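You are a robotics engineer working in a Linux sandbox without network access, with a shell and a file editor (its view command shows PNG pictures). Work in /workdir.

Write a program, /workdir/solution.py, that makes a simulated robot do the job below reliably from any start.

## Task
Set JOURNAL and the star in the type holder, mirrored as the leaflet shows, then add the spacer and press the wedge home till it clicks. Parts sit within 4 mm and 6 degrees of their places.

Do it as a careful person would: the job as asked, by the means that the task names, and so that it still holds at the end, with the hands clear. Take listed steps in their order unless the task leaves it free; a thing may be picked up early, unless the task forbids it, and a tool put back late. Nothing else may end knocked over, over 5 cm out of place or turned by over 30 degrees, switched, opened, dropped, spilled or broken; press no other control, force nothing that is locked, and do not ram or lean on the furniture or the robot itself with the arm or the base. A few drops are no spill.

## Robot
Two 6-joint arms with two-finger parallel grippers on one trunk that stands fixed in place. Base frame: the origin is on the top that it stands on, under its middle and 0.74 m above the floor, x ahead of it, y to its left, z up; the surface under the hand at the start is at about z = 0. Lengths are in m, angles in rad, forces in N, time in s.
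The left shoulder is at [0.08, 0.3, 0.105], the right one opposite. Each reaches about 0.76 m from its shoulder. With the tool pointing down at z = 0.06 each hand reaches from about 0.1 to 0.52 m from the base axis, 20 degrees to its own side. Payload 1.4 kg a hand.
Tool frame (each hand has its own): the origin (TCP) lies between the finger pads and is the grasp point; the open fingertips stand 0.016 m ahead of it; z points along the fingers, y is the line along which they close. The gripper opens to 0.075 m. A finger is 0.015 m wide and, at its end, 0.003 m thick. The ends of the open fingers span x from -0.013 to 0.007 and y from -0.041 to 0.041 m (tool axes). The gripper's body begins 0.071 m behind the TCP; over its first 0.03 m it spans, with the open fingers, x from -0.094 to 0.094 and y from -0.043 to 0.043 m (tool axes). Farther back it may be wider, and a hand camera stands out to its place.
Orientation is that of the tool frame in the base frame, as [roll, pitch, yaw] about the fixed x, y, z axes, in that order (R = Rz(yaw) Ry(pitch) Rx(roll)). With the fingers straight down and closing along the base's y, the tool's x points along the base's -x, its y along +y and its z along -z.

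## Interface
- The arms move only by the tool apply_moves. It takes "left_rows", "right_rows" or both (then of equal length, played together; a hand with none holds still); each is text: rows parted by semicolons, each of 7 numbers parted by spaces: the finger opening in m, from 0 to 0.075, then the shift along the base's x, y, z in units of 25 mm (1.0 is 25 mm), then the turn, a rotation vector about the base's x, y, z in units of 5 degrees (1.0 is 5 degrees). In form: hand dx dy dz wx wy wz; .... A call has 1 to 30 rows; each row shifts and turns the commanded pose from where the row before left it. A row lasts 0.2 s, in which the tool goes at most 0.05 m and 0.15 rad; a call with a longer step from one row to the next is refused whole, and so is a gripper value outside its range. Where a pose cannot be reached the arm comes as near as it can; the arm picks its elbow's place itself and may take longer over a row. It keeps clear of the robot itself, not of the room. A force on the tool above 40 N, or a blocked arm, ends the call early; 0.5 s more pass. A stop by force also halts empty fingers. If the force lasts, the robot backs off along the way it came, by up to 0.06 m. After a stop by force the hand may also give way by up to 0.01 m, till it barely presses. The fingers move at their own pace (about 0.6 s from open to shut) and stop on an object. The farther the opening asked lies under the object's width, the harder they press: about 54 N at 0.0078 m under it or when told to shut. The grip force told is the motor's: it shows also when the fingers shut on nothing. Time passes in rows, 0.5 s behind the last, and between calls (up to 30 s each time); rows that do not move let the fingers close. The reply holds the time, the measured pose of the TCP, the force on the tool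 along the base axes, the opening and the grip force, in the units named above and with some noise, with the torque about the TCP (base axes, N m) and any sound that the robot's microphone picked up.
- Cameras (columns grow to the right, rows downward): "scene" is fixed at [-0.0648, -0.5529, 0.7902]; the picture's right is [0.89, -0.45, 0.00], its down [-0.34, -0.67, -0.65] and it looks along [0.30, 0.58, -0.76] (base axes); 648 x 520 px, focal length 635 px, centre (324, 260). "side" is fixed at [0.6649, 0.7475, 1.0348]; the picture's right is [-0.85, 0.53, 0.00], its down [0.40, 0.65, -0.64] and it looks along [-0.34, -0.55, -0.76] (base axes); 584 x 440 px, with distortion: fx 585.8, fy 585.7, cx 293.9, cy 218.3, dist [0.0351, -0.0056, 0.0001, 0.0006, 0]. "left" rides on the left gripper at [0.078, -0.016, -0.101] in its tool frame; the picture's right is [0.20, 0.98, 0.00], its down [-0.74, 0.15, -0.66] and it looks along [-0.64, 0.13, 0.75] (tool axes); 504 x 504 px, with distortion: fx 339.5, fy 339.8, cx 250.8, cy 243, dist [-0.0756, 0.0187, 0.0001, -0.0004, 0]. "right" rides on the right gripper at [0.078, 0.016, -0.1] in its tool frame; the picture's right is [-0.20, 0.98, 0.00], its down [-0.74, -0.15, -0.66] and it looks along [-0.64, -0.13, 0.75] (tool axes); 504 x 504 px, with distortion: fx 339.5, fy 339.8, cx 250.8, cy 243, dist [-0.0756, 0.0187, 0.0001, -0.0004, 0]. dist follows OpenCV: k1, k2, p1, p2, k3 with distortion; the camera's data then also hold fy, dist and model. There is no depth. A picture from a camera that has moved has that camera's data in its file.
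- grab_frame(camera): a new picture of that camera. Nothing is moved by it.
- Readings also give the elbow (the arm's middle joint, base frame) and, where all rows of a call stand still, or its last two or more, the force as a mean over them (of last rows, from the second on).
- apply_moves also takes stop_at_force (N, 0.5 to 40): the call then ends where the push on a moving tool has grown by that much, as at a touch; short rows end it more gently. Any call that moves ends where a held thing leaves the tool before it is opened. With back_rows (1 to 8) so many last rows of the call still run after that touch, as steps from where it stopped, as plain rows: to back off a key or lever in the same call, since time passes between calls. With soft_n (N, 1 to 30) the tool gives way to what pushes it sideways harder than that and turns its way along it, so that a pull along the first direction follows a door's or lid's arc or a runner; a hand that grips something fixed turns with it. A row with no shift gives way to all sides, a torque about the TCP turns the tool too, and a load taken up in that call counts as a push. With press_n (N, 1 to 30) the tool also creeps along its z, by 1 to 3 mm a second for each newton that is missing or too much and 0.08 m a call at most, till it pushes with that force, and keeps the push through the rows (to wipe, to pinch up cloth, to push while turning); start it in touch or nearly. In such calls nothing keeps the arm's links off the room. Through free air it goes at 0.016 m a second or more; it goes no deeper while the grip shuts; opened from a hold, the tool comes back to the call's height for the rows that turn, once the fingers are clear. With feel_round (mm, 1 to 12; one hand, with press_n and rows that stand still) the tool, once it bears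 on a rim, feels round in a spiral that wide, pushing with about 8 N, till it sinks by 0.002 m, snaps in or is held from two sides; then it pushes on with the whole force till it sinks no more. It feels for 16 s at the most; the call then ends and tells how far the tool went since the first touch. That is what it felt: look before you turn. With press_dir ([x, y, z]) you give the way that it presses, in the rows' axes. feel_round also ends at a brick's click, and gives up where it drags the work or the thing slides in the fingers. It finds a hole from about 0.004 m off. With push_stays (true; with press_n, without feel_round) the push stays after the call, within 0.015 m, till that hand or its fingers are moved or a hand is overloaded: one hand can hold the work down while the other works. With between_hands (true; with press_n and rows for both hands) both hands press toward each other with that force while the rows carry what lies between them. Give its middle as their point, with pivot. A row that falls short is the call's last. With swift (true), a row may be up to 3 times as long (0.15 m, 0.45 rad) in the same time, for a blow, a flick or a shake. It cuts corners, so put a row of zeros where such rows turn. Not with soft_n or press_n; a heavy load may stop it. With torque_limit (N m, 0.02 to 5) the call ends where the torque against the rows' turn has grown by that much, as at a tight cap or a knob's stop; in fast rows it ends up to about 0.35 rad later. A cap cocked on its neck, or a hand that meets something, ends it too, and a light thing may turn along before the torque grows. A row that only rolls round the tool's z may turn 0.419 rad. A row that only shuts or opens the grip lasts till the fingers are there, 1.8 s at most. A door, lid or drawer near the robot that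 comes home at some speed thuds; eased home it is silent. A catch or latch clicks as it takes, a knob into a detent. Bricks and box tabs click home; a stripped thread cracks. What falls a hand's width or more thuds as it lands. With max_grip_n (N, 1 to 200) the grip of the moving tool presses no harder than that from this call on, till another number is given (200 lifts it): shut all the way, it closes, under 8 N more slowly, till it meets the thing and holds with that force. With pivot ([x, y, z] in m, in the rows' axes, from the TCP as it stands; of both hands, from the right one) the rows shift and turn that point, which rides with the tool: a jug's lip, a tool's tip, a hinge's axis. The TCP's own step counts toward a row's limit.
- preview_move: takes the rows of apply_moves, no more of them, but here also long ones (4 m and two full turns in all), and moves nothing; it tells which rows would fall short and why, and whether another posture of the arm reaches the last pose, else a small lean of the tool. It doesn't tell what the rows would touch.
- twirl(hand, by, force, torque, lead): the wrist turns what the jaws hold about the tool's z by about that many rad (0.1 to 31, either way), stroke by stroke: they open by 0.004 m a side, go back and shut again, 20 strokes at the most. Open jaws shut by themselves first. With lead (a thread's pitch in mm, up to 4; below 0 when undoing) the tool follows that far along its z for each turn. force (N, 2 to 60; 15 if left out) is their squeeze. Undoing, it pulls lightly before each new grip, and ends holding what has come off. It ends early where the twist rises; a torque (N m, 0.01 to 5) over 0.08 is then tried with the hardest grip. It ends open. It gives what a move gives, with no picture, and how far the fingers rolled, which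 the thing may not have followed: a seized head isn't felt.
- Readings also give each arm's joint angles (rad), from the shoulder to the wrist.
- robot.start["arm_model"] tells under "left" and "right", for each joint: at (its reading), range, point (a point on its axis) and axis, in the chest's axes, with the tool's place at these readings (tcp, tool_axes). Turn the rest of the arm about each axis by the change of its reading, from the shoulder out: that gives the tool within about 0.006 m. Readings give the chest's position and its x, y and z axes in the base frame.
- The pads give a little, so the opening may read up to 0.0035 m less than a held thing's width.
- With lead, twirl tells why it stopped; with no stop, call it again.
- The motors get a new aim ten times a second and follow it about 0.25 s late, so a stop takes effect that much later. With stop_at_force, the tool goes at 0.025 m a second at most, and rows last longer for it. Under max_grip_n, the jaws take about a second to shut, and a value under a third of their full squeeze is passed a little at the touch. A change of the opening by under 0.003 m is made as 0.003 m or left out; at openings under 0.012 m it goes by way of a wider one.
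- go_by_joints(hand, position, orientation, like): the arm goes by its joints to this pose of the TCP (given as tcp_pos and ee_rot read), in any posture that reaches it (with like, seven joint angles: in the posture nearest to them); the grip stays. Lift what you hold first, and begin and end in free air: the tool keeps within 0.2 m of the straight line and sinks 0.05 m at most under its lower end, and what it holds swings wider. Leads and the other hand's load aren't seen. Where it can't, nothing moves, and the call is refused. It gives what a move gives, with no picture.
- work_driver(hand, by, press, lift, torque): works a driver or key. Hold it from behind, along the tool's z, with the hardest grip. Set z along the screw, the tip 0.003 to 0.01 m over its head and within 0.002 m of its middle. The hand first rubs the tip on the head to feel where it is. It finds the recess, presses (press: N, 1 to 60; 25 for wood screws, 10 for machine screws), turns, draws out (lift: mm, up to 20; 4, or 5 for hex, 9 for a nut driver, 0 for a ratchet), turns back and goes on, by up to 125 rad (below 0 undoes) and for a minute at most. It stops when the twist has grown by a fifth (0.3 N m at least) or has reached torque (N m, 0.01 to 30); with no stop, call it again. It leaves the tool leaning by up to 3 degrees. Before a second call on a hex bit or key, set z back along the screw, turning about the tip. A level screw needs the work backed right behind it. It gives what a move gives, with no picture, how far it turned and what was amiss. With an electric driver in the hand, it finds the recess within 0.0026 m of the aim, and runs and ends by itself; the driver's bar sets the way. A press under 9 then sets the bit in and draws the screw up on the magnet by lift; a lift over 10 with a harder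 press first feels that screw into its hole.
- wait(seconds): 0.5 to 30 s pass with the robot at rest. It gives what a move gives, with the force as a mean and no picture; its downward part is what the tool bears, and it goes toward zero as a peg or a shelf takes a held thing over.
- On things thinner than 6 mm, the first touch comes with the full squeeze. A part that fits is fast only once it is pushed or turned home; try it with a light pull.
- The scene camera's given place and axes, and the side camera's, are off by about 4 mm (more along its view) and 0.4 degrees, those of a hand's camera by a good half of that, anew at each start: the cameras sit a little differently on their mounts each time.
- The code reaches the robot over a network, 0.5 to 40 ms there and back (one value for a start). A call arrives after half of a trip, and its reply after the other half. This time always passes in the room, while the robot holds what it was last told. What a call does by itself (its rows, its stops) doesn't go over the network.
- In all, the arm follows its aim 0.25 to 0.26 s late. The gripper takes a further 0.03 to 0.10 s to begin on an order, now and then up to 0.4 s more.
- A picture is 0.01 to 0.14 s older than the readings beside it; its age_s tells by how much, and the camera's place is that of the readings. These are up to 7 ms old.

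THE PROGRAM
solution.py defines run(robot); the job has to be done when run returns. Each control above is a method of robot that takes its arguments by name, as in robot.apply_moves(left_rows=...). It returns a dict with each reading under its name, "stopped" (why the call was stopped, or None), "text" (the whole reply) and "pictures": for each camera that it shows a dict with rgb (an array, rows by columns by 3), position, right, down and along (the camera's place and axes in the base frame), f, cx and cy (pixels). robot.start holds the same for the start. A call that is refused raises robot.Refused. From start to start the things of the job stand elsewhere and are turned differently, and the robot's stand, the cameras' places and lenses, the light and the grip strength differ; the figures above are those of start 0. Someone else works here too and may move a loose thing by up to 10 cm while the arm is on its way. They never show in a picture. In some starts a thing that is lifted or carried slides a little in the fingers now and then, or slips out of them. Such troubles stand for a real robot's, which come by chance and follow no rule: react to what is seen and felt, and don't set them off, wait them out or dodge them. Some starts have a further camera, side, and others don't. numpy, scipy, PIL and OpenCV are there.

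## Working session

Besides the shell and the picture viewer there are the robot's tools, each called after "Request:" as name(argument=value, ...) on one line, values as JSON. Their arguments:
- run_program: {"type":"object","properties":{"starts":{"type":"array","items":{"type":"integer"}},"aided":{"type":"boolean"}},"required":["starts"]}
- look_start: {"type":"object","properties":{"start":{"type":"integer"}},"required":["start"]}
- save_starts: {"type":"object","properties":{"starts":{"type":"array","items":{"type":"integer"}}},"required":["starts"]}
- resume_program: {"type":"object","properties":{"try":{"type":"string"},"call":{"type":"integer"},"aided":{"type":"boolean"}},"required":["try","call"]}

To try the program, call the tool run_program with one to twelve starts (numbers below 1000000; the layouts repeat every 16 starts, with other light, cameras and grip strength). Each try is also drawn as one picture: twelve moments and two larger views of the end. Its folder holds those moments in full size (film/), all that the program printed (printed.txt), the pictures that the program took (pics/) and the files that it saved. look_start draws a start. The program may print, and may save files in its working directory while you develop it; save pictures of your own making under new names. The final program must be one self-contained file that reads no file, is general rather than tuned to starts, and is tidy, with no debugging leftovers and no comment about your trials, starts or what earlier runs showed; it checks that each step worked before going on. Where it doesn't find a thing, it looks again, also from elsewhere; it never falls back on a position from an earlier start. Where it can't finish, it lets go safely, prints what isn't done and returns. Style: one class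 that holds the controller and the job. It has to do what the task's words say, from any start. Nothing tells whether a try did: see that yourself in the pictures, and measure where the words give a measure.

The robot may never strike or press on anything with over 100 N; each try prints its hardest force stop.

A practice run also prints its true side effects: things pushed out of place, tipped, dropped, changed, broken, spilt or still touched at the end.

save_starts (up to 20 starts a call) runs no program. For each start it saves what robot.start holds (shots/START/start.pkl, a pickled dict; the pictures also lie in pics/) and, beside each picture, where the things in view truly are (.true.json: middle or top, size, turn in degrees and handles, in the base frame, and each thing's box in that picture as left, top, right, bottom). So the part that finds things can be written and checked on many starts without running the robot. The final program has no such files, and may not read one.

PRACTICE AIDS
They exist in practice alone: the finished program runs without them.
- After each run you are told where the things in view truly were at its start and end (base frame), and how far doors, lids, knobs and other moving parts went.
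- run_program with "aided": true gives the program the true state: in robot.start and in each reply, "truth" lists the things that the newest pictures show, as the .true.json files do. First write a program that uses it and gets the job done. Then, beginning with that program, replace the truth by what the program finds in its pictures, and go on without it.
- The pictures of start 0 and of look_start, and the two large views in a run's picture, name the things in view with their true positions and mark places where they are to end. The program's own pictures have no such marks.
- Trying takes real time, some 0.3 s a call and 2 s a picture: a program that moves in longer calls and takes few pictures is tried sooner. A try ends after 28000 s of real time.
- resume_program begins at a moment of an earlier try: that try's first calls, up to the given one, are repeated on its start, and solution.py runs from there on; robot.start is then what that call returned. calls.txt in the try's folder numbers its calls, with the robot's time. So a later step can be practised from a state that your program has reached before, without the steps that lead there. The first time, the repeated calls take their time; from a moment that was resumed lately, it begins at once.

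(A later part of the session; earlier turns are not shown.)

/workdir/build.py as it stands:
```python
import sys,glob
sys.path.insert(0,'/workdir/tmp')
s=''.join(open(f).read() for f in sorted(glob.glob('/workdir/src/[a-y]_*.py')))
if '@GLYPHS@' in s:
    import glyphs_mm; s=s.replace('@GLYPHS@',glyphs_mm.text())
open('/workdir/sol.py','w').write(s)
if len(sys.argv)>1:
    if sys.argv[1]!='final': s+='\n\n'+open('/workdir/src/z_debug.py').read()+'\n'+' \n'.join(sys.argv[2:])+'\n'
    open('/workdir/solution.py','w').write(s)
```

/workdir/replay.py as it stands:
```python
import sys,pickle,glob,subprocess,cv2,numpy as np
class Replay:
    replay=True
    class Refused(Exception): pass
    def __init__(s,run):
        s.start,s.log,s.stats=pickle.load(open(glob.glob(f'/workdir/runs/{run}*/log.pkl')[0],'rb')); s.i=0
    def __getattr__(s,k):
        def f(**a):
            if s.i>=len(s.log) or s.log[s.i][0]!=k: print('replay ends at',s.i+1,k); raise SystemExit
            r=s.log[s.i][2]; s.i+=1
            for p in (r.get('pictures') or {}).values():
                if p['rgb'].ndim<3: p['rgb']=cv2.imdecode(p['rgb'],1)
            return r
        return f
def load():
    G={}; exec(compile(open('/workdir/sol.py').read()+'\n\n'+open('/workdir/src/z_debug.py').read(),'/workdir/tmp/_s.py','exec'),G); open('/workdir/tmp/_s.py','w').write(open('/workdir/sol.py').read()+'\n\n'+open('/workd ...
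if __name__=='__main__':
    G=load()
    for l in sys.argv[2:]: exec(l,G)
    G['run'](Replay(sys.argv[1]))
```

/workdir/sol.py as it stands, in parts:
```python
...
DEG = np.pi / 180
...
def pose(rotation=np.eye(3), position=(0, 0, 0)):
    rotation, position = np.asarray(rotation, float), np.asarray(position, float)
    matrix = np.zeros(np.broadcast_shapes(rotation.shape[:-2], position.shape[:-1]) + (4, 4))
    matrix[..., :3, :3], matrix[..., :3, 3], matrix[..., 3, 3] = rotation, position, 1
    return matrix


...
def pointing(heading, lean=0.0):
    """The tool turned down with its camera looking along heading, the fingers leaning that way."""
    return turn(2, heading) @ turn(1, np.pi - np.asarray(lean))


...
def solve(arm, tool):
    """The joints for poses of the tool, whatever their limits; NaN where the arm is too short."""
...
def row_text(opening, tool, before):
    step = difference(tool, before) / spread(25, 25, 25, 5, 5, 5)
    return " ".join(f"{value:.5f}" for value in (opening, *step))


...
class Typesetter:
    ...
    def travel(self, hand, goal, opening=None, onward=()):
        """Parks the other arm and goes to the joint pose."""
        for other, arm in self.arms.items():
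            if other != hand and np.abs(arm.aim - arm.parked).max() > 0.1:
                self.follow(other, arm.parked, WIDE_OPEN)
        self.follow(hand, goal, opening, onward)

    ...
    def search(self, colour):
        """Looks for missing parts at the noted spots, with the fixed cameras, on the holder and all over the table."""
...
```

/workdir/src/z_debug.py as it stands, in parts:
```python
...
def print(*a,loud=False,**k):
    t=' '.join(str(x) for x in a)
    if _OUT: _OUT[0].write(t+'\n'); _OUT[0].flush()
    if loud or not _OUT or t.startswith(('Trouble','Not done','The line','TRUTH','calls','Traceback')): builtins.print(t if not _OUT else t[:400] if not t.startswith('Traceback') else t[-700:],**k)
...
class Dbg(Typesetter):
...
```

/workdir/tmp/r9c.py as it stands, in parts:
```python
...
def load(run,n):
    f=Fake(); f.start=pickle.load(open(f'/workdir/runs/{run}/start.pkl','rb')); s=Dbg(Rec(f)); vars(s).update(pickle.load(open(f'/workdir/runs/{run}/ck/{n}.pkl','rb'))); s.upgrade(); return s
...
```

```bash
cd /workdir && cat src/b_find.py src/c_arm.py
```

```text
def render(view, solids, margin=0.0):
    """For each pixel, the distance to the nearest of these placed solids and a number for the face seen there."""
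    height, width = view.image.shape[:2]
    rays = np.float32(ray(view.picture, np.dstack(np.mgrid[0.5:height:2, 0.5:width:2][::-1]))).transpose(2, 0, 1)
    distance, face = np.full(rays.shape[1:], 9, "f4"), np.zeros(rays.shape[1:], "f4")
    for number, (place, faces) in enumerate(solids, 1):
        eye = inverse(place) @ view.camera
        rate = np.tensordot(np.float32(faces[:, :3] @ eye[:3, :3]), rays, 1) + 1e-12
        crossing = np.float32(margin - faces[:, :3] @ eye[:3, 3] - faces[:, 3])[:, None, None] / rate
        entry = np.where(rate < 0, crossing, 0)
        hit = entry.max(0) < np.minimum(np.where(rate > 0, crossing, 9).min(0), distance)
        distance[hit], face[hit] = entry[:, hit].max(0), 100 * number + entry[:, hit].argmax(0)
    return [cv2.resize(layer, (width, height), interpolation=cv2.INTER_NEAREST) for layer in (distance, face)]


def find_blobs(view, colour, known):
    """Patches of a part's colour and size outside the known ones, each with the spot where the part would stand."""
    found, free = [], view.free * ~known
    mask = cv2.morphologyEx(np.uint8(view.colours[colour] * free), cv2.MORPH_CLOSE, np.ones((5, 5), np.uint8))
    mask = cv2.morphologyEx(mask, cv2.MORPH_OPEN, np.ones((3, 3), np.uint8))
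    for outline in cv2.findContours(mask, cv2.RETR_EXTERNAL, cv2.CHAIN_APPROX_NONE)[0]:
        if len(outline) < 12:
            continue
        patch = cv2.drawContours(np.zeros_like(mask), [outline], 0, 1, cv2.FILLED)
        sight = ray(view.picture, np.argwhere(patch).mean(0)[::-1])
        direction = view.camera[:3, :3] @ sight
        distance = (view.camera[2, 3] - 16 * MM) / max(-direction[2], 1e-3)
        area = patch.sum() * sight[2] ** 3 * (distance / view.picture["f"] / MM) ** 2
        rim = cv2.dilate(patch, np.ones((11, 11), np.uint8)) > cv2.dilate(patch, np.ones((5, 5), np.uint8))
        ground = view.colours["mat"] + view.colours["grey"] * (colour != "grey")
        if direction[2] < -0.3 and 130 < area < LARGEST_BLOB[colour] and ground[rim].sum() > 0.5 * free[rim].sum():
            found.append(SimpleNamespace(colour=colour, spot=view.camera[:3, 3] + distance * direction,
                                         clear=view.free[rim].mean() > 0.9 and distance < 0.33))
    return found


def face_matches(view, place, names, play):
    """For each letter: how like its face the picture is within this play of a pose, its name and its best pose."""
    radius = int((11.5 * MM + play) / GLYPH_PIXEL)
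    steps = np.arange(-radius, radius + 1) * GLYPH_PIXEL
    grid = np.stack(np.meshgrid(steps, steps, [SIZES["J"][2] * MM / 2]), -1)[:, :, 0]
    patch = sample(view.image, project(view.picture, carry(inverse(view.camera) @ place, grid)))
    brightness, matches = np.sqrt(patch[..., 1]), []
    for name in names:
        face = glyph_picture(name)
        _, likeness, _, corner = cv2.minMaxLoc(cv2.matchTemplate(brightness, face, cv2.TM_CCOEFF_NORMED))
        middle = corner + (np.array(face.shape[::-1]) - 1) / 2 - radius
        matches.append((likeness, name, place @ shift(*middle * GLYPH_PIXEL)))
    return matches


def read_face(view, spot, names):
    """The likeness, name and pose of the letters that may stand upright near the spot, likeliest first."""
    middle = (*spot[:2], SIZES["J"][2] * MM / 2)
    rings = zip(*[face_matches(view, pose(turn(2, heading), middle), names, 11 * MM)
                  for heading in np.arange(0, 360, 6) * DEG])
    peaks = [ring[i] for ring in rings for i in range(-1, len(ring) - 1)
             if ring[i - 1][0] < ring[i][0] >= ring[i + 1][0]]
    return sorted(peaks, key=lambda match: -match[0])


def face_vote(view, name, place):
    """How much the picture speaks for the letter's face being at this pose, or against it if below zero."""
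    sight = view.camera[:3, 3] - place[:3, 3]
    facing = place[:3, 2] @ sight / length(sight)
    if name not in GLYPHS or facing < 0.25:
        return 0.0
    return min(1.0, 4 * (facing - 0.25)) * (face_matches(view, place, [name], 2 * MM)[0][0] - 0.35 - 0.25 * facing)


def sight_spread(place, across, along, tilt, swivel, up):
    """The covariance of a pose in the camera's frame, from its spread across and along the line of sight
    and from that of its tilt and of its turn about up."""
    sight, up = place[:3, :3].T @ place[:3, 3], place[:3, :3].T @ up
    covariance = np.diag([across] * 3 + [tilt] * 3) ** 2
    covariance[:3, :3] += np.outer(sight, sight) * along ** 2
    covariance[3:, 3:] += np.outer(up, up) * swivel ** 2
    return covariance


def clues(view, colour, alike, parts, holder):
    """Layers that tell of an unknown thing of this colour: where its colour or another is, where there are
    edges that the known solids don't explain, and how far away these solids are."""
    distance, face = render(view, parts + holder)
    others = np.max([view.colours[other] for other in ("mat", *LARGEST_BLOB) if other != colour], 0)
    area = view.colours[colour] * (render(view, alike, 1.5 * MM)[1] == 0) - others * (1 - view.colours[colour])
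    logs = np.log(cv2.GaussianBlur(view.image, (0, 0), 1) + 0.2 * view.image.mean())
    slope = np.sqrt(np.mean(np.square(np.gradient(logs, axis=(0, 1))), (0, 3)))
    explained = cv2.morphologyEx(face, cv2.MORPH_GRADIENT, np.ones((5, 5), np.uint8)) > 0
    explained |= (face > 0) & (face < 100 * (len(parts) + 1))
    edges = slope ** 2 / (slope ** 2 + max(0.015, 3 * np.median(slope)) ** 2) - 0.2
    return np.dstack([cv2.GaussianBlur(area, (0, 0), 3.5), cv2.GaussianBlur(edges * view.free * ~explained, (0, 0), 1),
                      distance])


def clue_scores(views, name, places):
    """How well the part's block agrees with the views' clues at each of these poses."""
    half, normals = np.array(SIZES[name]) / 2, np.r_[np.eye(3), -np.eye(3)]
    lattice = np.array([point for point in itertools.product(np.linspace(-1, 1, 5), repeat=3) if 1 in np.abs(point)])
    on_face = lattice @ normals.T == 1
    areas = on_face * np.tile(half.prod() / half, 2) / 2.0 ** (1 + on_face.sum(1, keepdims=True))
    total = np.zeros(len(places))
    for view in views:
        seen = inverse(view.camera) @ places
        points = np.float32(carry(seen, lattice * half * MM))
        area, edges, distance = np.moveaxis(sample(view.clues, project(view.picture, points)), -1, 0)
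        facing = (-np.einsum("ni,nij->nj", seen[:, :3, 3], seen[:, :3, :3]) @ normals.T).clip(0)
        facing /= length(seen[:, :3, 3:].swapaxes(1, 2))
        mirroring = (name == "spacer") & (places[:, 2, :3] @ normals.T < 0.6)
        outline = ((facing > 0.1) @ on_face.T) * (on_face.sum(1) > 1)
        total += ((area * ((facing * ~mirroring) @ areas.T) + 12 * edges * outline)
                  * (length(points) < distance + 2 * MM)).sum(1)
    return total / len(views)


def seen_at(view, name, place):
    """The pose shifted along the table to where this view has the part; the arms' errors differ from view to view."""
    shifts = np.mgrid[-22:23:2, -22:23:2, 0:1].reshape(3, -1).T
    places = pose(position=shifts * MM) @ place
    return places[np.argmax(clue_scores([view], name, places) - 0.4 * length(shifts) ** 2)]


def likely_poses(views, name, spot, radius, heights, random):
    """The poses near the spot that agree best with the clues: level on the table, and any way on those heights."""
    half, found = np.array(SIZES[name]) / 2 * MM, []
    for supports, freedom in (([0], [1, 1, 0, 0, 0, 1]), (heights, np.ones(6))):
        rotations = turn(2, random.uniform(0, np.pi / 2, 30000)) @ random.choice(restings(), 30000)
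        lift = random.choice(supports, len(rotations)) + np.abs(rotations[:, 2]) @ half
        places = pose(rotations, np.c_[spot[:2] + random.uniform(-radius, radius, (len(lift), 2)), lift])
        votes = sum(sample(cv2.GaussianBlur(view.clues[..., :2].sum(-1), (0, 0), 9),
                           project(view.picture, carry(inverse(view.camera), places[:, :3, 3]))) for view in views)
        places = places[np.argsort(-votes)[:3000]]
        scores = clue_scores(views, name, places)
        for count, size in zip(np.geomspace(150, 8, 12).astype(int), np.geomspace(1, 0.15, 12)):
            steps = random.normal(0, size * spread(3, 3, 3, 16, 16, 16), (count, 14, 6)) * freedom
            steps[:, 0] = 0
            broods = nudged(places[np.argsort(-scores)[:count], None], steps)
            broods[..., :2, 3] = broods[..., :2, 3].clip(spot[:2] - radius, spot[:2] + radius)
            broods[..., 2, 3] = np.maximum(broods[..., 2, 3], np.abs(broods[..., 2, :3]) @ half)
            scores = clue_scores(views, name, broods.reshape(-1, 4, 4)).reshape(count, -1)
            places, scores = broods[np.arange(count), scores.argmax(1)], scores.max(1)
        found.append((scores.max(), places[scores.argmax()]))
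    return found


# -------------------------------------------------------------------------------------------- arms

def read_tool(reply, hand):
    return pose(Rotation.from_euler("xyz", reply[f"{hand}_ee_rot"]).as_matrix(), reply[f"{hand}_tcp_pos"])


def arm_geometry(start, hand):
    """An arm's sizes: it swings about z, three joints pitch it, one tilts the hand and one rolls it."""
    model, moving = start["arm_model"][hand], [0, 1, 3, 4, 5, 6]
    chest = UP * start["chest position"][2]
    joints, points = np.array(model["at"])[moving], np.array(model["point"])[moving] + chest
    arm = SimpleNamespace(limits=np.array(model["range"])[moving].T, sign=np.sign(model["axis"][0][2]),
                          base=points[0] * [1, 1, 0], offset=np.zeros(3))
    flat = (points - arm.base) @ turn(2, arm.sign * joints[0]) * [1, 0, 1]
    links = np.diff(flat[1:5], axis=0)
    arm.shoulder = flat[1]
    arm.lengths = np.r_[length(links[:2]), links[2] @ turn(1, joints[1:4].sum()) @ UP]
    arm.bend = joints[1] + joints[2] - np.arctan2(links[1, 0], links[1, 2])
    arm.offset = carry(inverse(forward(arm, joints)), model["tcp"] + chest)
    return arm


def skeleton(arm, joints):
    """The shoulder, the elbow and the two wrist joints."""
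    pitches = np.cumsum(joints[..., 1:4], -1) - [0, arm.bend, 0]
    links = np.stack([np.sin(pitches), 0 * pitches, np.cos(pitches)], -1) * arm.lengths[:, None]
    flat = arm.shoulder + np.tri(4, 3, -1) @ links
    return flat @ turn(2, -arm.sign * joints[..., 0]) + arm.base


def forward(arm, joints):
    rotation = (turn(2, arm.sign * joints[..., 0]) @ turn(1, joints[..., 1:4].sum(-1))
                @ turn(0, arm.sign * (joints[..., 4] - np.pi / 2)) @ turn(2, arm.sign * joints[..., 5]))
    return pose(rotation, skeleton(arm, joints)[..., 3, :] + rotation @ arm.offset)


def solve(arm, tool):
    """The joints for poses of the tool, whatever their limits; NaN where the arm is too short."""
    wrist = tool[..., :3, 3] - tool[..., :3, :3] @ arm.offset - arm.base
    swing = np.arctan2(wrist[..., 1], wrist[..., 0])
    rotation = turn(2, -swing) @ tool[..., :3, :3]
    pitch = np.arctan2(rotation[..., 0, 2], rotation[..., 2, 2]) % (2 * np.pi)
    tilt, roll = -np.arcsin(rotation[..., 1, 2].clip(-1, 1)), np.arctan2(rotation[..., 1, 0], rotation[..., 1, 1])
    upper, fore, last = arm.lengths
    out = length(wrist[..., :2]) - arm.shoulder[0] - last * np.sin(pitch)
    up = wrist[..., 2] - arm.shoulder[2] - last * np.cos(pitch)
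    cosine = (out ** 2 + up ** 2 - upper ** 2 - fore ** 2) / (2 * upper * fore)
    elbow = np.arccos(np.where(np.abs(cosine) < 1, cosine, np.nan))
    shoulder = np.arctan2(out, up) - np.arctan2(fore * np.sin(elbow), upper + fore * cosine)
    return np.stack([arm.sign * swing, shoulder, elbow + arm.bend, pitch - shoulder - elbow - arm.bend,
                     np.pi / 2 + arm.sign * tilt, arm.sign * roll], -1)


def leeway(arm, joints):
    """The angle left to the nearest joint limit, to a straight elbow or to a wrist above the base."""
    limits = np.minimum(joints - arm.limits[0], arm.limits[1] - joints).min(-1)
    wrist = length((skeleton(arm, joints)[..., 3, :] - arm.base)[..., :2])
    return np.nan_to_num(np.min([limits, (joints[..., 2] - arm.bend - 0.2) / 2, (wrist - 0.08) * 4], 0), nan=-1)


def give(arm, joints, errors):
    """How far the joints truly stand from their readings."""
    pitches = np.cumsum(joints[..., 1:4], -1) - [0, arm.bend, 0]
    tilt, roll = arm.sign * (joints[..., 4] - np.pi / 2), arm.sign * joints[..., 5]
    tilted = turn(1, pitches[..., 2]) @ turn(0, tilt)
    lever = tilted @ turn(2, roll) @ [0.08, 0, 0.55]
    torque = np.cross(lever, -UP)
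    pitching = np.cumsum((np.sin(pitches) * [7.5, 4.7, 0.8])[..., ::-1], -1)[..., ::-1] + lever[..., :1]
    wrist = arm.sign * np.einsum("...i,...ij->...j", torque, tilted[..., ::2])
    weight = np.concatenate([0 * lever[..., :1], pitching, wrist], -1)
    return errors[..., OFFSET] + errors[..., SAG] * weight + errors[..., BACKLASH] * arm.slack + errors[..., DRIFT]


def on_base(arm, errors):
    return shift(*arm.base) @ twist(errors[..., BASE]) @ shift(*-arm.base)


def true_tool(arm, joints, errors):
    return on_base(arm, errors) @ forward(arm, joints + give(arm, joints, errors))


def link_balls(arm, joints):
    """Balls (x, y, z, radius, berth) along the upper arm, the forearm and the wrist."""
    places = np.r_[0:2:0.2, 2, 2.5, 3]
    shares = np.stack([np.interp(places, range(4), one) for one in np.eye(4)], 1)
    middles = shares @ skeleton(arm, joints)
    sizes = [(0.055 if abs(place - 1) < 0.3 else 0.04, 0.01) for place in places]
    return np.concatenate([middles, np.broadcast_to(sizes, middles.shape[:-1] + (2,))], -1)


def joint_path(arm, *stops):
    """A dense path through joint poses that keeps the tool's height from sagging or bulging between them."""
    legs = []
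    for start, end in zip(stops, stops[1:]):
        plain = np.linspace(start, end, int(np.abs(end - start).max() / 0.04) + 2)
        tools = forward(arm, plain)
        tools[:, 2, 3] = np.linspace(tools[0, 2, 3], tools[-1, 2, 3], len(tools))
        level = solve(arm, tools)
        legs.append(level if leeway(arm, level).min() > min(0, leeway(arm, plain).min() - 0.01) else plain)
    return np.concatenate(legs)


def repeats(earlier, joints):
    """For each joint pose, how many of the earlier ones lie close to it."""
    return sum((length(joints - other) < 0.15 for other in earlier), np.zeros(joints.shape[:-1], int))


def find_way(start, goal, stops, free):
    """Joint poses joined by free legs from start to goal: chains through the stops grow from both ends."""
    if free(start, goal):
        return [start, goal]
    trees = [[start]], [[goal]]
    for stop in stops:
        links = []
        for tree in trees:
            nearest = sorted(tree[1:], key=lambda chain: length(chain[-1] - stop))[:2]
            links += itertools.islice((chain for chain in [tree[0], *nearest] if free(chain[-1], stop)), 1)
            tree += [chain + [stop] for chain in links[-1:] if chain[0] is tree[0][0]]
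        if len(links) == 2:
            way = [*links[0], stop, *links[1][::-1]]
            for middle in range(len(way) - 2, 0, -1):
                if free(way[middle - 1], way[middle + 1]):
                    del way[middle]
            return way
    return None


def timed(arm, path, stride):
    """One joint pose for each row along the path, easing in and out, and one more row to come to rest."""
    tools = forward(arm, path)
    steps = difference(tools[1:], tools[:-1])
    effort = np.max([length(steps[:, :3]) / stride, length(steps[:, 3:]) / min(0.12, 5 * stride),
                     np.abs(np.diff(path, axis=0)).max(1) / 0.16], 0)
    done = np.r_[0, np.cumsum(effort + 1e-9)]
    pace = np.r_[0.5, np.ones(int(done[-1])), 0.5, 0]
    return np.stack([np.interp(np.cumsum(pace) / pace.sum() * done[-1], done, joint) for joint in path.T], 1)


def row_text(opening, tool, before):
    step = difference(tool, before) / spread(25, 25, 25, 5, 5, 5)
    return " ".join(f"{value:.5f}" for value in (opening, *step))
```

```bash
cd /workdir && cat runs/026_start9/v.txt | cut -c1-420 | head -70; cat tmp/pv2.py; cat tmp/r9c.py; cat tmp/r9b.py; ls runs/025_start9 runs/026_start9 runs/025_start9/film
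```

```text
#591 t428 plan spacer right table lean 15 -> 15  tip [ 0.  -3.6  2. ] camside 0.9 [0.15 0.02] 34.4s 122
   #594 right hand would fall short: row 27, 30 (row 27: the arm would meet the robot's body; short by 0.005 m and 0.0 rad; no clear posture reaches the last pose from here; it does with the tool turned by [-0.227, 0.105, -0.052] rad about the base axes)
Trouble (set spacer): the right arm finds no free way
#594 t446 -- end set spacer from 469
#752 t446 plan spacer left table lean -15 -> -15  tip [ 0.  -0.3  1. ] camside 0.9 [0.15 0.02] 34.9s 158
   #753 left hand would fall short: row 30 (row 30: the arm would meet the robot's body; short by 0.004 m and 0.0 rad; no clear posture reaches the last pose from here; it does with the tool turned by [-0.227, -0.087, 0.087] rad about the base axes)
Trouble (set spacer): the left arm finds no free way
#753 t446 -- end set spacer from 594
#948 t446 plan spacer right table lean -22 -> -22  tip [ 0.  -4.1 -0.6] camside 0.7 [0.15 0.02] 41.0s 195
   #949 right hand would fall short: row 30 (row 30: the arm would meet the robot's body; short by 0.005 m and 0.0 rad; no clear posture reaches the last pose from here; it does with the tool turned by [-0.227, -0.087, 0.105] rad about the base axes)
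Trouble (set spacer): the right arm finds no free way
#949 t446 -- end set spacer from 753
#1031 t446 plan spacer left table lean -22 -> -22  tip [ 0.  -4.1 -0.6] camside 0.9 [0.15 0.02] 24.2s 82
   #1032 left hand would fall short: row 30 (row 30: the arm would meet the robot's body; short by 0.004 m and 0.0 rad; no clear posture reaches the last pose from here; it does with the tool turned by [-0.209, -0.087, 0.122] rad about the base axes)
Trouble (set spacer): the left arm finds no free way
#1032 t446 -- end set spacer from 949
#1138 t446 plan spacer right table lean 23 -> 22  tip [0.  0.4 0.9] camside 0.9 [0.15 0.02] 31.0s 106
   #1139 right hand would fall short: row 27, 30 (row 27: the arm would meet the robot's body; short by 0.005 m and 0.0 rad; no clear posture reaches the last pose from here; it does with the tool turned by [-0.227, -0.087, -0.105] rad about the base axes)
Trouble (set spacer): the right arm finds no free way
#1139 t446 -- end set spacer from 1032
#1269 t446 plan spacer right table lean -30 -> -30  tip [ 0.   4.  -1.1] camside 0.2 [0.18 0.02] 30.6s 130
   #1270 right hand would fall short: row 27 (row 27: the arm would meet the robot's body; short by 0.005 m and 0.0 rad; no clear posture reaches the last pose from here; it does with the tool turned by [0.087, -0.244, 0.0] rad about the base axes)
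Trouble (set spacer): the right arm finds no free way
#1270 t446 -- end set spacer from 1139
#1316 t446 plan spacer right table lean -30 -> -30  tip [ 0.  -4.  -1.1] camside 0.2 [0.18 0.02] 23.2s 46
   #1317 right hand would fall short: row 30 (row 30: the arm would meet the robot's body; short by 0.005 m and 0.0 rad; no clear posture reaches the last pose from here; it does with the tool turned by [-0.209, -0.07, 0.14] rad about the base axes)
Trouble (set spacer): the right arm finds no free way
#1317 t446 -- end set spacer from 1270
#1389 t446 plan spacer left table lean -30 -> -30  tip [ 0.  -4.  -1.1] camside 0.8 [0.15 0.02] 24.1s 72
   #1390 left hand would fall short: row 30 (row 30: the arm would meet the robot's body; short by 0.005 m and 0.0 rad; no clear posture reaches the last pose from here; it does with the tool turned by [-0.192, -0.087, 0.14] rad about the base axes)
Trouble (set spacer): the left arm finds no free way
#1390 t446 -- end set spacer from 1317
#1956 t446 plan spacer right table lean 30 -> 30  tip [0.  0.5 0.9] camside -0.2 [ 0.24 -0.01] 97.5s 566
   #1957 right hand would fall short: row 27, 30 (row 27: the arm would meet the robot's body; short by 0.003 m and 0.0 rad; no clear posture reaches the last pose from here; it does with the tool turned by [-0.209, -0.07, -0.122] rad about the base axes)
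Trouble (set spacer): the right arm finds no free way
#1957 t446 -- end set spacer from 1390
#2125 t446 plan spacer left table lean -7 -> -7  tip [0.  3.8 1.5] camside 1.0 [0.15 0.02] 41.5s 168
   #2126 left hand would fall short: row 30 (row 30: the arm would meet the robot's body; short by 0.005 m and 0.0 rad; no clear posture reaches the last pose from here; it does with the tool turned by [-0.244, -0.105, 0.052] rad about the base axes)
Trouble (set spacer): the left arm finds no free way
#2126 t446 -- end set spacer from 1957
#2128 t590 -- end draw the left hand back from 2126
#2130 t591 -- end draw the right hand back from 2128
Not done: set spacer; set wedge
TRUTH J [0, 1, 0] y0 t0 | O [1, 0, 0] y-180 t0 | U [1, 0, 0] y0 t0 | R [1, 0, 0] y0 t0 | N [1, 1, 0] y0 t0 | A [2, 0, 0] y0 t0 | L [3, 0, 0] y0 t0 | star [2, -1, 0] y0 t0 | spacer [457, 155, -14] y75 t0 | wedge [299, 204, -21] y8 t90
calls 2131 real 388 sim 591 MB 398
import sys,pickle,glob,re,collections
st,log,_=pickle.load(open(glob.glob(f'/workdir/runs/{sys.argv[1]}*')[0]+'/log.pkl','rb'))
c=collections.Counter(re.sub(r'[\d.]+','#',r['text'])[:260] for k,a,r in log if k=='preview_move')
for t,n in c.most_common(): print(n,t.replace('\n',' '))
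exec(open('/workdir/tmp/off.py').read())
import resource
def load(run,n):
    f=Fake(); f.start=pickle.load(open(f'/workdir/runs/{run}/start.pkl','rb')); s=Dbg(Rec(f)); vars(s).update(pickle.load(open(f'/workdir/runs/{run}/ck/{n}.pkl','rb'))); s.upgrade(); return s
class NoPrev(Dbg):
    def preview(s,*a): return '',[]
if __name__=='__main__':
  s=load('025_start9',469); s.__class__=NoPrev
  print(s.locate('spacer').round(3)); print({n:len(grasps_of(s.models[n])[0]) for n in SIZES})
  print(resource.getrusage(0).ru_maxrss/1e3,'MB'); t=time.time(); s.plan('spacer'); print(time.time()-t,resource.getrusage(0).ru_maxrss/1e3,'MB')
  s.plan('wedge'); print(resource.getrusage(0).ru_maxrss/1e3,'MB')
exec(open('/workdir/tmp/off.py').read())
def parts(s,hand,joints,opening):
    links,own=s.balls(hand,joints,opening); moving,fixed=np.concatenate([links[:,4:],own],1),s.robot_balls(hand,False); fixed=fixed[fixed[:,3]>0]
    to_fixed=(cdist(moving[...,:3].reshape(-1,3),fixed[:,:3])-fixed[:,3]).min(1).reshape(len(joints),-1)
    up=(length(own[:,:,None,:3]-links[:,None,:5,:3])-links[:,None,:5,3]).min(2)
    w=dict(fixed=to_fixed-moving[...,3:].sum(-1)+6*MM,upper=up-own[...,3:].sum(-1)+6*MM,wall=s.to_walls(moving)[:,None],pole=length(moving[..., :2]) - POLE[0, 3] - moving[..., 3] - 2 * MM)
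    for i,b in enumerate(s.leaflet_boxes()): w['leaf%d'%i]=box_distance(moving[...,:3],*b)-moving[...,3]-5*MM
    return {k:(round(v.min()*1e3),)+tuple(int(x) for x in np.unravel_index(v.argmin(),v.shape)) for k,v in w.items()}
s=restore('023_start9',73); a=s.arms['left']; goal=np.array([ 2.44,0.24,1.86,1.15,1.89,-1.17])
print(a.parked,parts(s,'left',a.parked[None],.075))
for r in (.2,.17,.15,.13):
    f=s.folded('left',0,r); print(r,f.round(2),leeway(a,f))
    for roll in (0,1.5):
      p=np.array([np.r_[q,f[1:5],roll] for q in np.arange(-1.2,2.5,.1)]); print('   ',parts(s,'left',p,.075),s.clearance('left',p,.075,floor=.03).min(1))
p=joint_path(a,goal,a.parked); print((s.clearance('left',p,.075,floor=.03)*1e3).round())
runs/025_start9:
calls.txt
ck
film
film.png
pics
printed.txt
solution.py
start.pkl
v.txt

runs/025_start9/film:
00_0s.png
01_19s.png
02_42s.png
03_69s.png
04_95s.png
05_126s.png
06_165s.png
07_206s.png
08_260s.png
09_321s.png
10_404s.png
11_477s.png

runs/026_start9:
calls.txt
ck
film
film.png
log.pkl
pics
printed.txt
solution.py
start.pkl
v.txt
```

View /workdir/runs/026_start9/film.png

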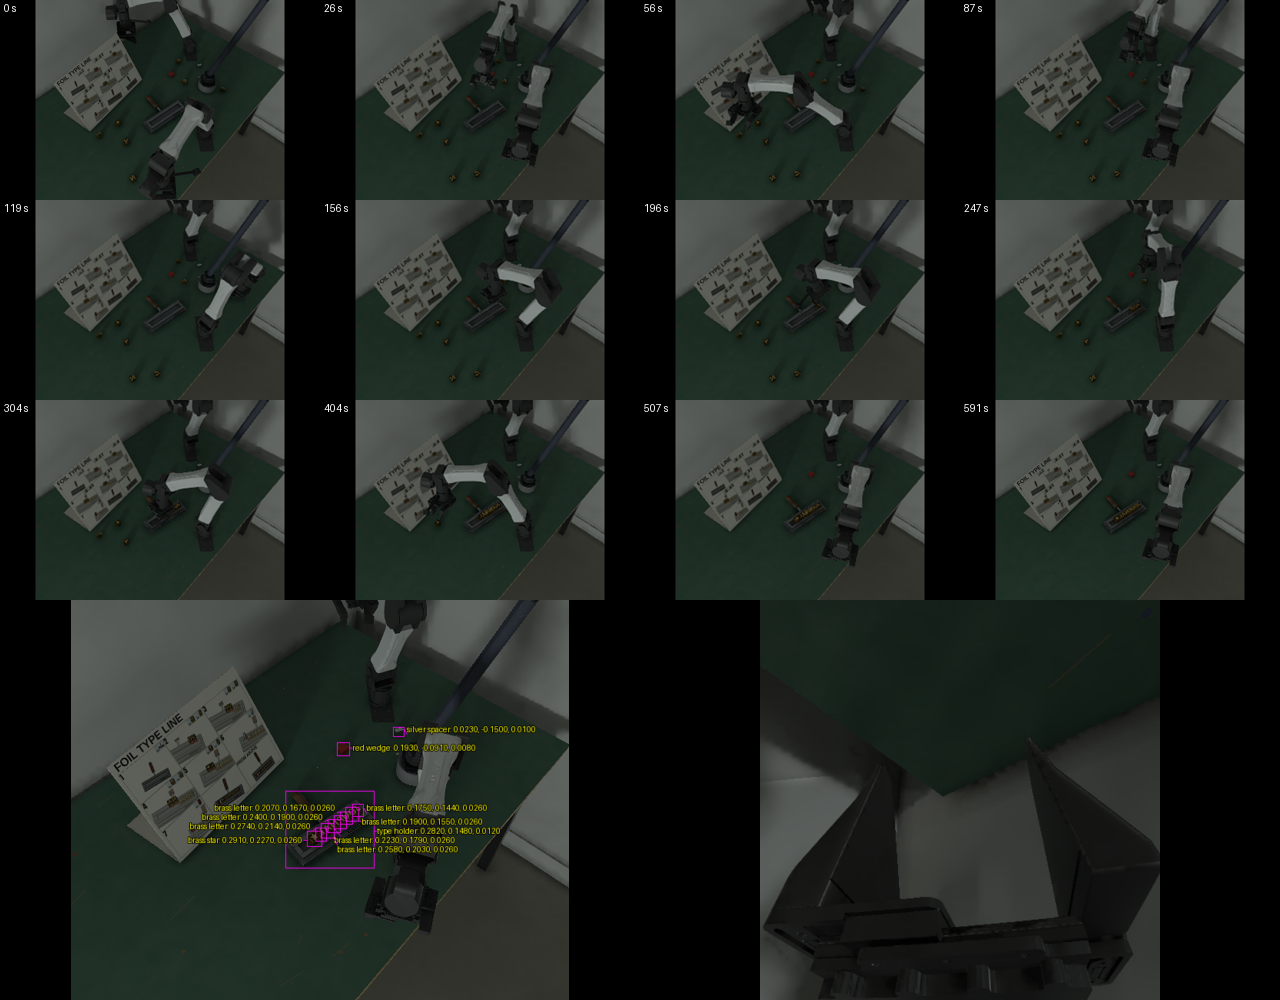

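```bash
cd /workdir && python3 tmp/pv2.py 026_start9; cat tmp/off.py
```

```text
641 right hand would fall short: row # (row #: the arm would meet the robot's body; short by # m and # rad; another posture of the arm reaches the last pose)
268 left hand would fall short: row # (row #: joint # at its end (# is at the shoulder); short by # m and # rad; another posture of the arm reaches the last pose)
232 right hand would fall short: row # (row #: joint # at its end (# is at the shoulder); short by # m and # rad; another posture of the arm reaches the last pose)
110 right hand would fall short: row # (row #: the arm would meet the robot's body; short by # m and # rad; no clear posture reaches the last pose from here; it does with the tool turned by [-#, #, -#] rad about the base axes)
98 left hand would fall short: row # (row #: the arm would meet the robot's body; short by # m and # rad; another posture of the arm reaches the last pose)
69 right hand would fall short: row # (row #: the arm would meet the robot's body; short by # m and # rad; no clear posture reaches the last pose from here; it does with the tool turned by [#, #, #] rad about the base axes)
52 left hand would fall short: row # (row #: the arm would meet the robot's body; short by # m and # rad; no clear posture reaches the last pose from here; it does with the tool turned by [#, #, #] rad about the base axes)
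46 right hand would fall short: row # (row #: the arm would meet the robot's body; short by # m and # rad; no clear posture reaches the last pose from here; it does with the tool turned by [-#, #, #] rad about the base axes)
33 right hand would fall short: row # (row #: the arm would meet the robot's body; short by # m and # rad; no clear posture reaches the last pose from here)
28 every row is in reach
27 left hand would fall short: row # (row #: the arm would meet the robot's body; short by # m and # rad; no clear posture reaches the last pose from here; it does with the tool turned by [-#, #, -#] rad about the base axes)
14 left hand would fall short: row # (row #: the arm would meet the robot's body; short by # m and # rad; no clear posture reaches the last pose from here; it does with the tool turned by [#, #, -#] rad about the base axes)
14 left hand would fall short: row # (row #: the arm would meet the robot's body; short by # m and # rad; no clear posture reaches the last pose from here)
9 right hand would fall short: row # (row #: the arm would meet the robot's body; short by # m and # rad; no clear posture reaches the last pose from here; it does with the tool turned by [-#, -#, #] rad about the base axes)
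6 left hand would fall short: row # (row #: the arm would meet the robot's body; short by # m and # rad; no clear posture reaches the last pose from here; it does with the tool turned by [-#, #, #] rad about the base axes)
4 left hand would fall short: row # (row #: the arm would meet the robot's body; short by # m and # rad; no clear posture reaches the last pose from here; it does with the tool turned by [-#, -#, #] rad about the base axes)
3 right hand would fall short: row # (row #: the arm would meet the robot's body; short by # m and # rad; no clear posture reaches the last pose from here; it does with the tool turned by [#, -#, #] rad about the base axes)
2 right hand would fall short: row #, # (row #: the arm would meet the robot's body; short by # m and # rad; no clear posture reaches the last pose from here; it does with the tool turned by [-#, -#, -#] rad about the base axes)
1 right hand would fall short: row # (row #: the arm would meet the robot's body; short by # m and # rad; no clear posture reaches the last pose from here; it does with the tool turned by [-#, -#, -#] rad about the base axes)
1 right hand would fall short: row #, # (row #: the arm would meet the robot's body; short by # m and # rad; no clear posture reaches the last pose from here; it does with the tool turned by [-#, #, -#] rad about the base axes)
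import sys,pickle,glob; sys.path.insert(0,'/workdir')
import replay,numpy as np
G=replay.load(); globals().update(G); Dbg.stats=[]
class Fake:
    class Refused(Exception): pass
    def grab_frame(s,camera): return s.r
def restore(run,n):
    R=replay.Replay(run); f=Fake(); f.start=R.start; s=Dbg(Rec(f)); d=glob.glob(f'/workdir/runs/{run}*')[0]
    n=max(k for k in [int(p.split('/')[-1][:-4]) for p in glob.glob(d+'/ck/*.pkl')] if k<=n)
    vars(s).update(pickle.load(open(d+'/ck/%d.pkl'%n,'rb'))); s.upgrade(); s.fake=f; s.log=R.log; s.at=n; return s
def views(s,upto):
    for i in range(s.at,upto):
        k,a,r=s.log[i]; s.at=i+1; s.robot.note(r)
        if k=='apply_moves':
            s.reply=r
            for h in HANDS:
                if h+'_rows' in a: s.note_tool(h,read_tool(r,h))
        if k=='grab_frame':
            for p in r['pictures'].values():
                if p['rgb'].ndim<3: p['rgb']=cv2.imdecode(p['rgb'],1)
            s.fake.r=r; s.robot.n=i; v=s.snap(a['camera']); v.n=i+1; yield v
def show(ims,cols,f='/workdir/tmp/m.png'):
    ims=list(ims); ims+=[0*ims[0]]*(-len(ims)%cols); cv2.imwrite(f,np.vstack([np.hstack(ims[k:k+cols]) for k in range(0,len(ims),cols)])[...,::-1])
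```

```bash
cd /workdir && cat > tmp/x.py <<'EOF'
def _probe(s):
    out=[]
    for hand in ('right','left'):
        arm=s.arms[hand]
        base=np.array([0.2,-0.1,0.1]) 
        T0=pose(pointing(90*DEG if hand=='right' else -60*DEG),base)
        s.travel(hand,solve(arm,T0),0.045)
        for head in ((90,135,180) if hand=='right' else (-90,-45,0,-135)):
          for op in (0.02,0.045):
            for z in (0.02,0.04,0.07,0.11):
              for p0,d in (((0.0,-0.13),(0,-1)),((0.03,-0.13),(0,-1)),((0.06,-0.12),(0,-1)),((0.1,-0.12),(0,-1)),((0.14,-0.1),(0,-1)),((0.18,-0.1),(0,-1)),((0.06,-0.13),(0,1)),((0.02,-0.13),(0,1)),((0.1,-0.13),(0,1))):
                R=pointing(head*DEG)
                tools=[arm.command,pose(R,(0.16,-0.12,0.11)),pose(R,(*p0,0.11)),pose(R,(*p0,z)),pose(R,(p0[0]+d[0]*.15,p0[1]+d[1]*.15,z))]
                rows=";".join(row_text(op,t,b) for b,t in zip(tools,tools[1:]))
                text=s.robot.r.preview_move(**{hand+'_rows':rows})['text']
                out.append((hand,head,op,z,p0,d,text))
    pickle.dump(out,open('probe.pkl','wb'))
Dbg.work=_probe
EOF
python3 build.py dbg "Dbg.V=1" "Dbg.RESUME=('025_start9',469)" "$(cat tmp/x.py)"
```

```text
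(no output)
```

Request:
resume_program(try="025_start9", call=469, aided=true)

```text
start 9: the program ran to its end; ended at 443 s after 224 calls; force stops 0; side effects: none; picture: runs/027_start9/film.png
truly, at the start (base frame, m): type holder middle [0.282, 0.148, 0.012], turned -145.0 degrees; brass letter middle [-0.08, 0.038, 0.012], turned 60.0 degrees; brass letter middle [0.143, -0.192, 0.012], turned 100.0 degrees; brass letter middle [0.304, 0.505, 0.012], turned -67.0 degrees; brass letter middle [0.124, -0.028, 0.012], turned -120.0 degrees; brass letter middle [0.412, 0.521, 0.012], turned -147.0 degrees; brass letter middle [0.445, 0.34, 0.012], turned 13.0 degrees; brass letter middle [0.576, 0.297, 0.012], turned -35.0 degrees; brass star middle [0.488, 0.232, 0.012], turned 54.0 degrees; silver spacer middle [0.023, -0.15, 0.01], turned -70.0 degrees; red wedge middle [0.193, -0.091, 0.008], turned -137.0 degrees; leaflet middle [0.57, 0.043, 0.133], turned -128.0 degrees
truly, at the end (base frame, m): type holder middle [0.282, 0.148, 0.012], turned -145.0 degrees; brass letter middle [0.175, 0.144, 0.026], turned -145.0 degrees; brass letter middle [0.19, 0.155, 0.026], turned 35.0 degrees; brass letter middle [0.207, 0.167, 0.026], turned -145.0 degrees; brass letter middle [0.223, 0.179, 0.026], turned -145.0 degrees; brass letter middle [0.24, 0.19, 0.026], turned -145.0 degrees; brass letter middle [0.258, 0.203, 0.026], turned -145.0 degrees; brass letter middle [0.274, 0.214, 0.026], turned -145.0 degrees; brass star middle [0.291, 0.227, 0.026], turned -145.0 degrees; silver spacer middle [0.023, -0.15, 0.01], turned -70.0 degrees; red wedge middle [0.193, -0.091, 0.008], turned -137.0 degrees
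ile "solution.py", line 1992, in run
    d.work(); d.keep()
    ~~~~~~^^
  File "solution.py", line 2007, in _probe
    s.travel(hand,solve(arm,T0),0.045)
    ~~~~~~~~^^^^^^^^^^^^^^^^^^^^^^^^^^
  File "solution.py", line 1077, in travel
    self.follow(hand, goal, opening, onward)
    ~~~~~~~~~~~^^^^^^^^^^^^^^^^^^^^^^^^^^^^^
  File "solution.py", line 1080, in follow
    path = timed(self.arms[hand], self.route(hand, goal, opening, onward), 0.028 if self.on(hand) else 0.04)
                                  ~~~~~~~~~~^^^^^^^^^^^^^^^^^^^^^^^^^^^^^
  File "solution.py", line 1139, in route
    raise RuntimeError(f"the {hand} arm finds no free way")
RuntimeError: the left arm finds no free way

TRUTH J [0, 1, 0] y0 t0 | O [1, 0, 0] y-180 t0 | U [1, 0, 0] y0 t0 | R [1, 0, 0] y0 t0 | N [1, 1, 0] y0 t0 | A [2, 0, 0] y0 t0 | L [3, 0, 0] y0 t0 | star [2, -1, 0] y0 t0 | spacer [457, 155, -14] y75 t0 | wedge [299, 204, -21] y8 t90
calls 477 real 27 sim 443 MB 97
```

```bash
cd /workdir && python3 - <<'EOF'
s=open('tmp/x.py').read()
s=s.replace("base=np.array([0.2,-0.1,0.1]) ","base=np.array([0.2,-0.1 if hand=='right' else 0.03,0.1]); pickle.dump(out,open('probe.pkl','wb'))")
open('tmp/x.py','w').write(s)
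EOF
python3 build.py dbg "Dbg.V=1" "Dbg.RESUME=('025_start9',469)" "$(cat tmp/x.py)"; tail -3 runs/027_start9/v.txt | cut -c1-300; grep short runs/027_start9/v.txt | cut -c1-300
```

```text
TRUTH J [0, 1, 0] y0 t0 | O [1, 0, 0] y-180 t0 | U [1, 0, 0] y0 t0 | R [1, 0, 0] y0 t0 | N [1, 1, 0] y0 t0 | A [2, 0, 0] y0 t0 | L [3, 0, 0] y0 t0 | star [2, -1, 0] y0 t0 | spacer [457, 155, -14] y75 t0 | wedge [299, 204, -21] y8 t90
calls 477 real 27 sim 443 MB 97
   #476 left hand would fall short: row 26 (row 26: joint 4 at its end (1 is at the shoulder); short by 0.034 m and 0.07 rad; no clear posture reaches the last pose from here; it does with the tool turned by [-0.14, 0.227, 0.0] rad about the base axes)
```

Request:
resume_program(try="025_start9", call=469, aided=true)

```text
start 9: the program ran to its end; ended at 449 s after 513 calls; force stops 0; side effects: none; picture: runs/028_start9/film.png
truly, at the start (base frame, m): type holder middle [0.282, 0.148, 0.012], turned -145.0 degrees; brass letter middle [-0.08, 0.038, 0.012], turned 60.0 degrees; brass letter middle [0.143, -0.192, 0.012], turned 100.0 degrees; brass letter middle [0.304, 0.505, 0.012], turned -67.0 degrees; brass letter middle [0.124, -0.028, 0.012], turned -120.0 degrees; brass letter middle [0.412, 0.521, 0.012], turned -147.0 degrees; brass letter middle [0.445, 0.34, 0.012], turned 13.0 degrees; brass letter middle [0.576, 0.297, 0.012], turned -35.0 degrees; brass star middle [0.488, 0.232, 0.012], turned 54.0 degrees; silver spacer middle [0.023, -0.15, 0.01], turned -70.0 degrees; red wedge middle [0.193, -0.091, 0.008], turned -137.0 degrees; leaflet middle [0.57, 0.043, 0.133], turned -128.0 degrees
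truly, at the end (base frame, m): type holder middle [0.282, 0.148, 0.012], turned -145.0 degrees; brass letter middle [0.175, 0.144, 0.026], turned -145.0 degrees; brass letter middle [0.19, 0.155, 0.026], turned 35.0 degrees; brass letter middle [0.207, 0.167, 0.026], turned -145.0 degrees; brass letter middle [0.223, 0.179, 0.026], turned -145.0 degrees; brass letter middle [0.24, 0.19, 0.026], turned -145.0 degrees; brass letter middle [0.258, 0.203, 0.026], turned -145.0 degrees; brass letter middle [0.274, 0.214, 0.026], turned -145.0 degrees; brass star middle [0.291, 0.227, 0.026], turned -145.0 degrees; silver spacer middle [0.023, -0.15, 0.01], turned -70.0 degrees; red wedge middle [0.193, -0.091, 0.008], turned -137.0 degrees; leaflet middle [0.57, 0.043, 0.133], turned -128.0 degrees
TRUTH J [0, 1, 0] y0 t0 | O [1, 0, 0] y-180 t0 | U [1, 0, 0] y0 t0 | R [1, 0, 0] y0 t0 | N [1, 1, 0] y0 t0 | A [2, 0, 0] y0 t0 | L [3, 0, 0] y0 t0 | star [2, -1, 0] y0 t0 | spacer [457, 155, -14] y75 t0 | wedge [299, 204, -21] y8 t90
calls 478 real 58 sim 448 MB 98
```

```bash
cd /workdir && python3 - <<'EOF'
import pickle,re
out=pickle.load(open('runs/028_start9/probe.pkl','rb'))
import collections
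tab=collections.defaultdict(list)
for hand,head,op,z,p0,d,text in out:
    m=re.search(r"fall short: row ([\d, ]+) \(row (\d+): ([^;]*); short by ([\d.]+) m",text)
    if not m: r='  free   '
    elif m.group(2)!='4': r='  r%s %s  '%(m.group(2),'B' if 'body' in m.group(3) else 'j')
    else: r=' %6.0f %s'%((p0[1]+d[1]*(.15-float(m.group(4))))*1e3,'B' if 'body' in m.group(3) else 'j')
    tab[hand,head,op,z].append(r)
print(' '*26+''.join('%9s'%('%d/%d'%(p0[0]*1e3,d[1])) for _,_,_,_,p0,d,_ in out[:9]))
for k,v in tab.items(): print('%-26s'%str(k),''.join(v))
print(out[0][-1])
EOF
```

```text
                               0/-1    30/-1    60/-1   100/-1   140/-1   180/-1     60/1     20/1    100/1
('right', 90, 0.02, 0.02)    r2 B    r3 B    r3 B     -135 B   -161 B  free      -125 B  r3 B    free   
('right', 90, 0.02, 0.04)    r2 B     -175 B  r3 B     -142 B   -169 B  free      -123 B  r3 B    free   
('right', 90, 0.02, 0.07)    r2 B     -175 B   -160 B   -160 B   -232 B  free       -94 B   -113 B  free   
('right', 90, 0.02, 0.11)    r2 B     -224 B   -201 B   -214 B   -244 B  free     free      -114 B  free   
('right', 90, 0.045, 0.02)   r2 B    r3 B    r3 B     -135 B   -161 B  free      -125 B  r3 B    free   
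('right', 90, 0.045, 0.04)   r2 B     -175 B  r3 B     -142 B   -169 B  free      -123 B  r3 B    free   
('right', 90, 0.045, 0.07)   r2 B     -175 B   -160 B   -160 B   -232 B  free       -94 B   -113 B  free   
('right', 90, 0.045, 0.11)   r2 B     -224 B   -201 B   -214 B   -244 B  free     free      -114 B  free   
('right', 135, 0.02, 0.02)   r2 B    r2 B    r3 B     -153 B   -190 B  free      -131 B  r2 B      -82 B
('right', 135, 0.02, 0.04)   r2 B    r2 B     -160 B   -160 B   -197 B  free      -120 B  r2 B      -78 B
('right', 135, 0.02, 0.07)   r2 B    r2 B     -164 B   -169 B   -225 B  free       -89 B  r2 B      -52 B
('right', 135, 0.02, 0.11)   r2 B    r2 B     -207 B   -212 B   -241 B  free       -77 B  r2 B    free   
('right', 135, 0.045, 0.02)   r2 B    r2 B    r3 B     -153 B   -190 B  free      -131 B  r2 B      -82 B
('right', 135, 0.045, 0.04)   r2 B    r2 B     -160 B   -160 B   -197 B  free      -120 B  r2 B      -78 B
('right', 135, 0.045, 0.07)   r2 B    r2 B     -164 B   -169 B   -225 B  free       -89 B  r2 B      -52 B
('right', 135, 0.045, 0.11)   r2 B    r2 B     -207 B   -212 B   -241 B  free       -77 B  r2 B    free   
('right', 180, 0.02, 0.02)    -214 B   -156 B   -147 B   -147 B   -155 B   -162 j   -111 B   -119 B    -83 B
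('right', 180, 0.02, 0.04)    -209 B   -163 B   -154 B   -154 B   -183 B   -162 j   -107 B   -119 B    -80 B
('right', 180, 0.02, 0.07)    -219 B   -168 B   -161 B   -175 B   -189 B   -162 j    -97 B   -116 B    -58 B
('right', 180, 0.02, 0.11)    -229 B   -212 B   -206 B   -208 j   -220 j   -158 j    -72 B   -110 B  free   
('right', 180, 0.045, 0.02)    -214 B   -156 B   -147 B   -147 B   -155 B   -162 j   -111 B   -119 B    -83 B
('right', 180, 0.045, 0.04)    -209 B   -163 B   -154 B   -154 B   -183 B   -162 j   -107 B   -119 B    -80 B
('right', 180, 0.045, 0.07)    -219 B   -168 B   -161 B   -175 B   -189 B   -162 j    -97 B   -116 B    -58 B
('right', 180, 0.045, 0.11)    -229 B   -212 B   -206 B   -208 j   -220 j   -158 j    -72 B   -110 B  free   
('left', -90, 0.02, 0.02)    r1 j    r1 j    r1 j    r1 j    r1 j    r1 j    r1 j    r1 j    r1 j  
('left', -90, 0.02, 0.04)    r1 j    r1 j    r1 j    r1 j    r1 j    r1 j    r1 j    r1 j    r1 j  
('left', -90, 0.02, 0.07)    r1 j    r1 j    r1 j    r1 j    r1 j    r1 j    r1 j    r1 j    r1 j  
('left', -90, 0.02, 0.11)    r1 j    r1 j    r1 j    r1 j    r1 j    r1 j    r1 j    r1 j    r1 j  
('left', -90, 0.045, 0.02)   r1 j    r1 j    r1 j    r1 j    r1 j    r1 j    r1 j    r1 j    r1 j  
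('left', -90, 0.045, 0.04)   r1 j    r1 j    r1 j    r1 j    r1 j    r1 j    r1 j    r1 j    r1 j  
('left', -90, 0.045, 0.07)   r1 j    r1 j    r1 j    r1 j    r1 j    r1 j    r1 j    r1 j    r1 j  
('left', -90, 0.045, 0.11)   r1 j    r1 j    r1 j    r1 j    r1 j    r1 j    r1 j    r1 j    r1 j  
('left', -45, 0.02, 0.02)    r1 j    r1 j    r1 j    r1 j    r1 j    r1 j    r1 j    r1 j    r1 j  
('left', -45, 0.02, 0.04)    r1 j    r1 j    r1 j    r1 j    r1 j    r1 j    r1 j    r1 j    r1 j  
('left', -45, 0.02, 0.07)    r1 j    r1 j    r1 j    r1 j    r1 j    r1 j    r1 j    r1 j    r1 j  
('left', -45, 0.02, 0.11)    r1 j    r1 j    r1 j    r1 j    r1 j    r1 j    r1 j    r1 j    r1 j  
('left', -45, 0.045, 0.02)   r1 j    r1 j    r1 j    r1 j    r1 j    r1 j    r1 j    r1 j    r1 j  
('left', -45, 0.045, 0.04)   r1 j    r1 j    r1 j    r1 j    r1 j    r1 j    r1 j    r1 j    r1 j  
('left', -45, 0.045, 0.07)   r1 j    r1 j    r1 j    r1 j    r1 j    r1 j    r1 j    r1 j    r1 j  
('left', -45, 0.045, 0.11)   r1 j    r1 j    r1 j    r1 j    r1 j    r1 j    r1 j    r1 j    r1 j  
('left', 0, 0.02, 0.02)      r2 j    r2 j     -145 B   -161 B   -198 j   -186 j    -20 B  r2 j       -7 B
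('left', 0, 0.02, 0.04)      r2 j    r2 j     -153 B   -168 B   -188 j   -176 j    -20 B  r2 j        1 B
('left', 0, 0.02, 0.07)      r2 j    r2 j     -159 j   -174 j   -169 j   -156 j    -15 B  r2 j    free   
('left', 0, 0.02, 0.11)      r2 j    r2 j     -150 j   -144 j   -133 j   -119 j    -10 B  r2 j    free   
('left', 0, 0.045, 0.02)     r2 j    r2 j     -145 B   -161 B   -198 j   -186 j    -20 B  r2 j       -7 B
('left', 0, 0.045, 0.04)     r2 j    r2 j     -153 B   -168 B   -188 j   -176 j    -20 B  r2 j        1 B
('left', 0, 0.045, 0.07)     r2 j    r2 j     -159 j   -174 j   -169 j   -156 j    -15 B  r2 j    free   
('left', 0, 0.045, 0.11)     r2 j    r2 j     -150 j   -144 j   -133 j   -119 j    -10 B  r2 j    free   
('left', -135, 0.02, 0.02)   r1 j    r1 j    r1 j    r1 j    r1 j    r1 j    r1 j    r1 j    r1 j  
('left', -135, 0.02, 0.04)   r1 j    r1 j    r1 j    r1 j    r1 j    r1 j    r1 j    r1 j    r1 j  
('left', -135, 0.02, 0.07)   r1 j    r1 j    r1 j    r1 j    r1 j    r1 j    r1 j    r1 j    r1 j  
('left', -135, 0.02, 0.11)   r1 j    r1 j    r1 j    r1 j    r1 j    r1 j    r1 j    r1 j    r1 j  
('left', -135, 0.045, 0.02)   r1 j    r1 j    r1 j    r1 j    r1 j    r1 j    r1 j    r1 j    r1 j  
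('left', -135, 0.045, 0.04)   r1 j    r1 j    r1 j    r1 j    r1 j    r1 j    r1 j    r1 j    r1 j  
('left', -135, 0.045, 0.07)   r1 j    r1 j    r1 j    r1 j    r1 j    r1 j    r1 j    r1 j    r1 j  
('left', -135, 0.045, 0.11)   r1 j    r1 j    r1 j    r1 j    r1 j    r1 j    r1 j    r1 j    r1 j  
right hand would fall short: row 2, 3, 4 (row 2: the arm would meet the robot's body; short by 0.01 m and 0.0 rad; no clear posture reaches the last pose from here)
```

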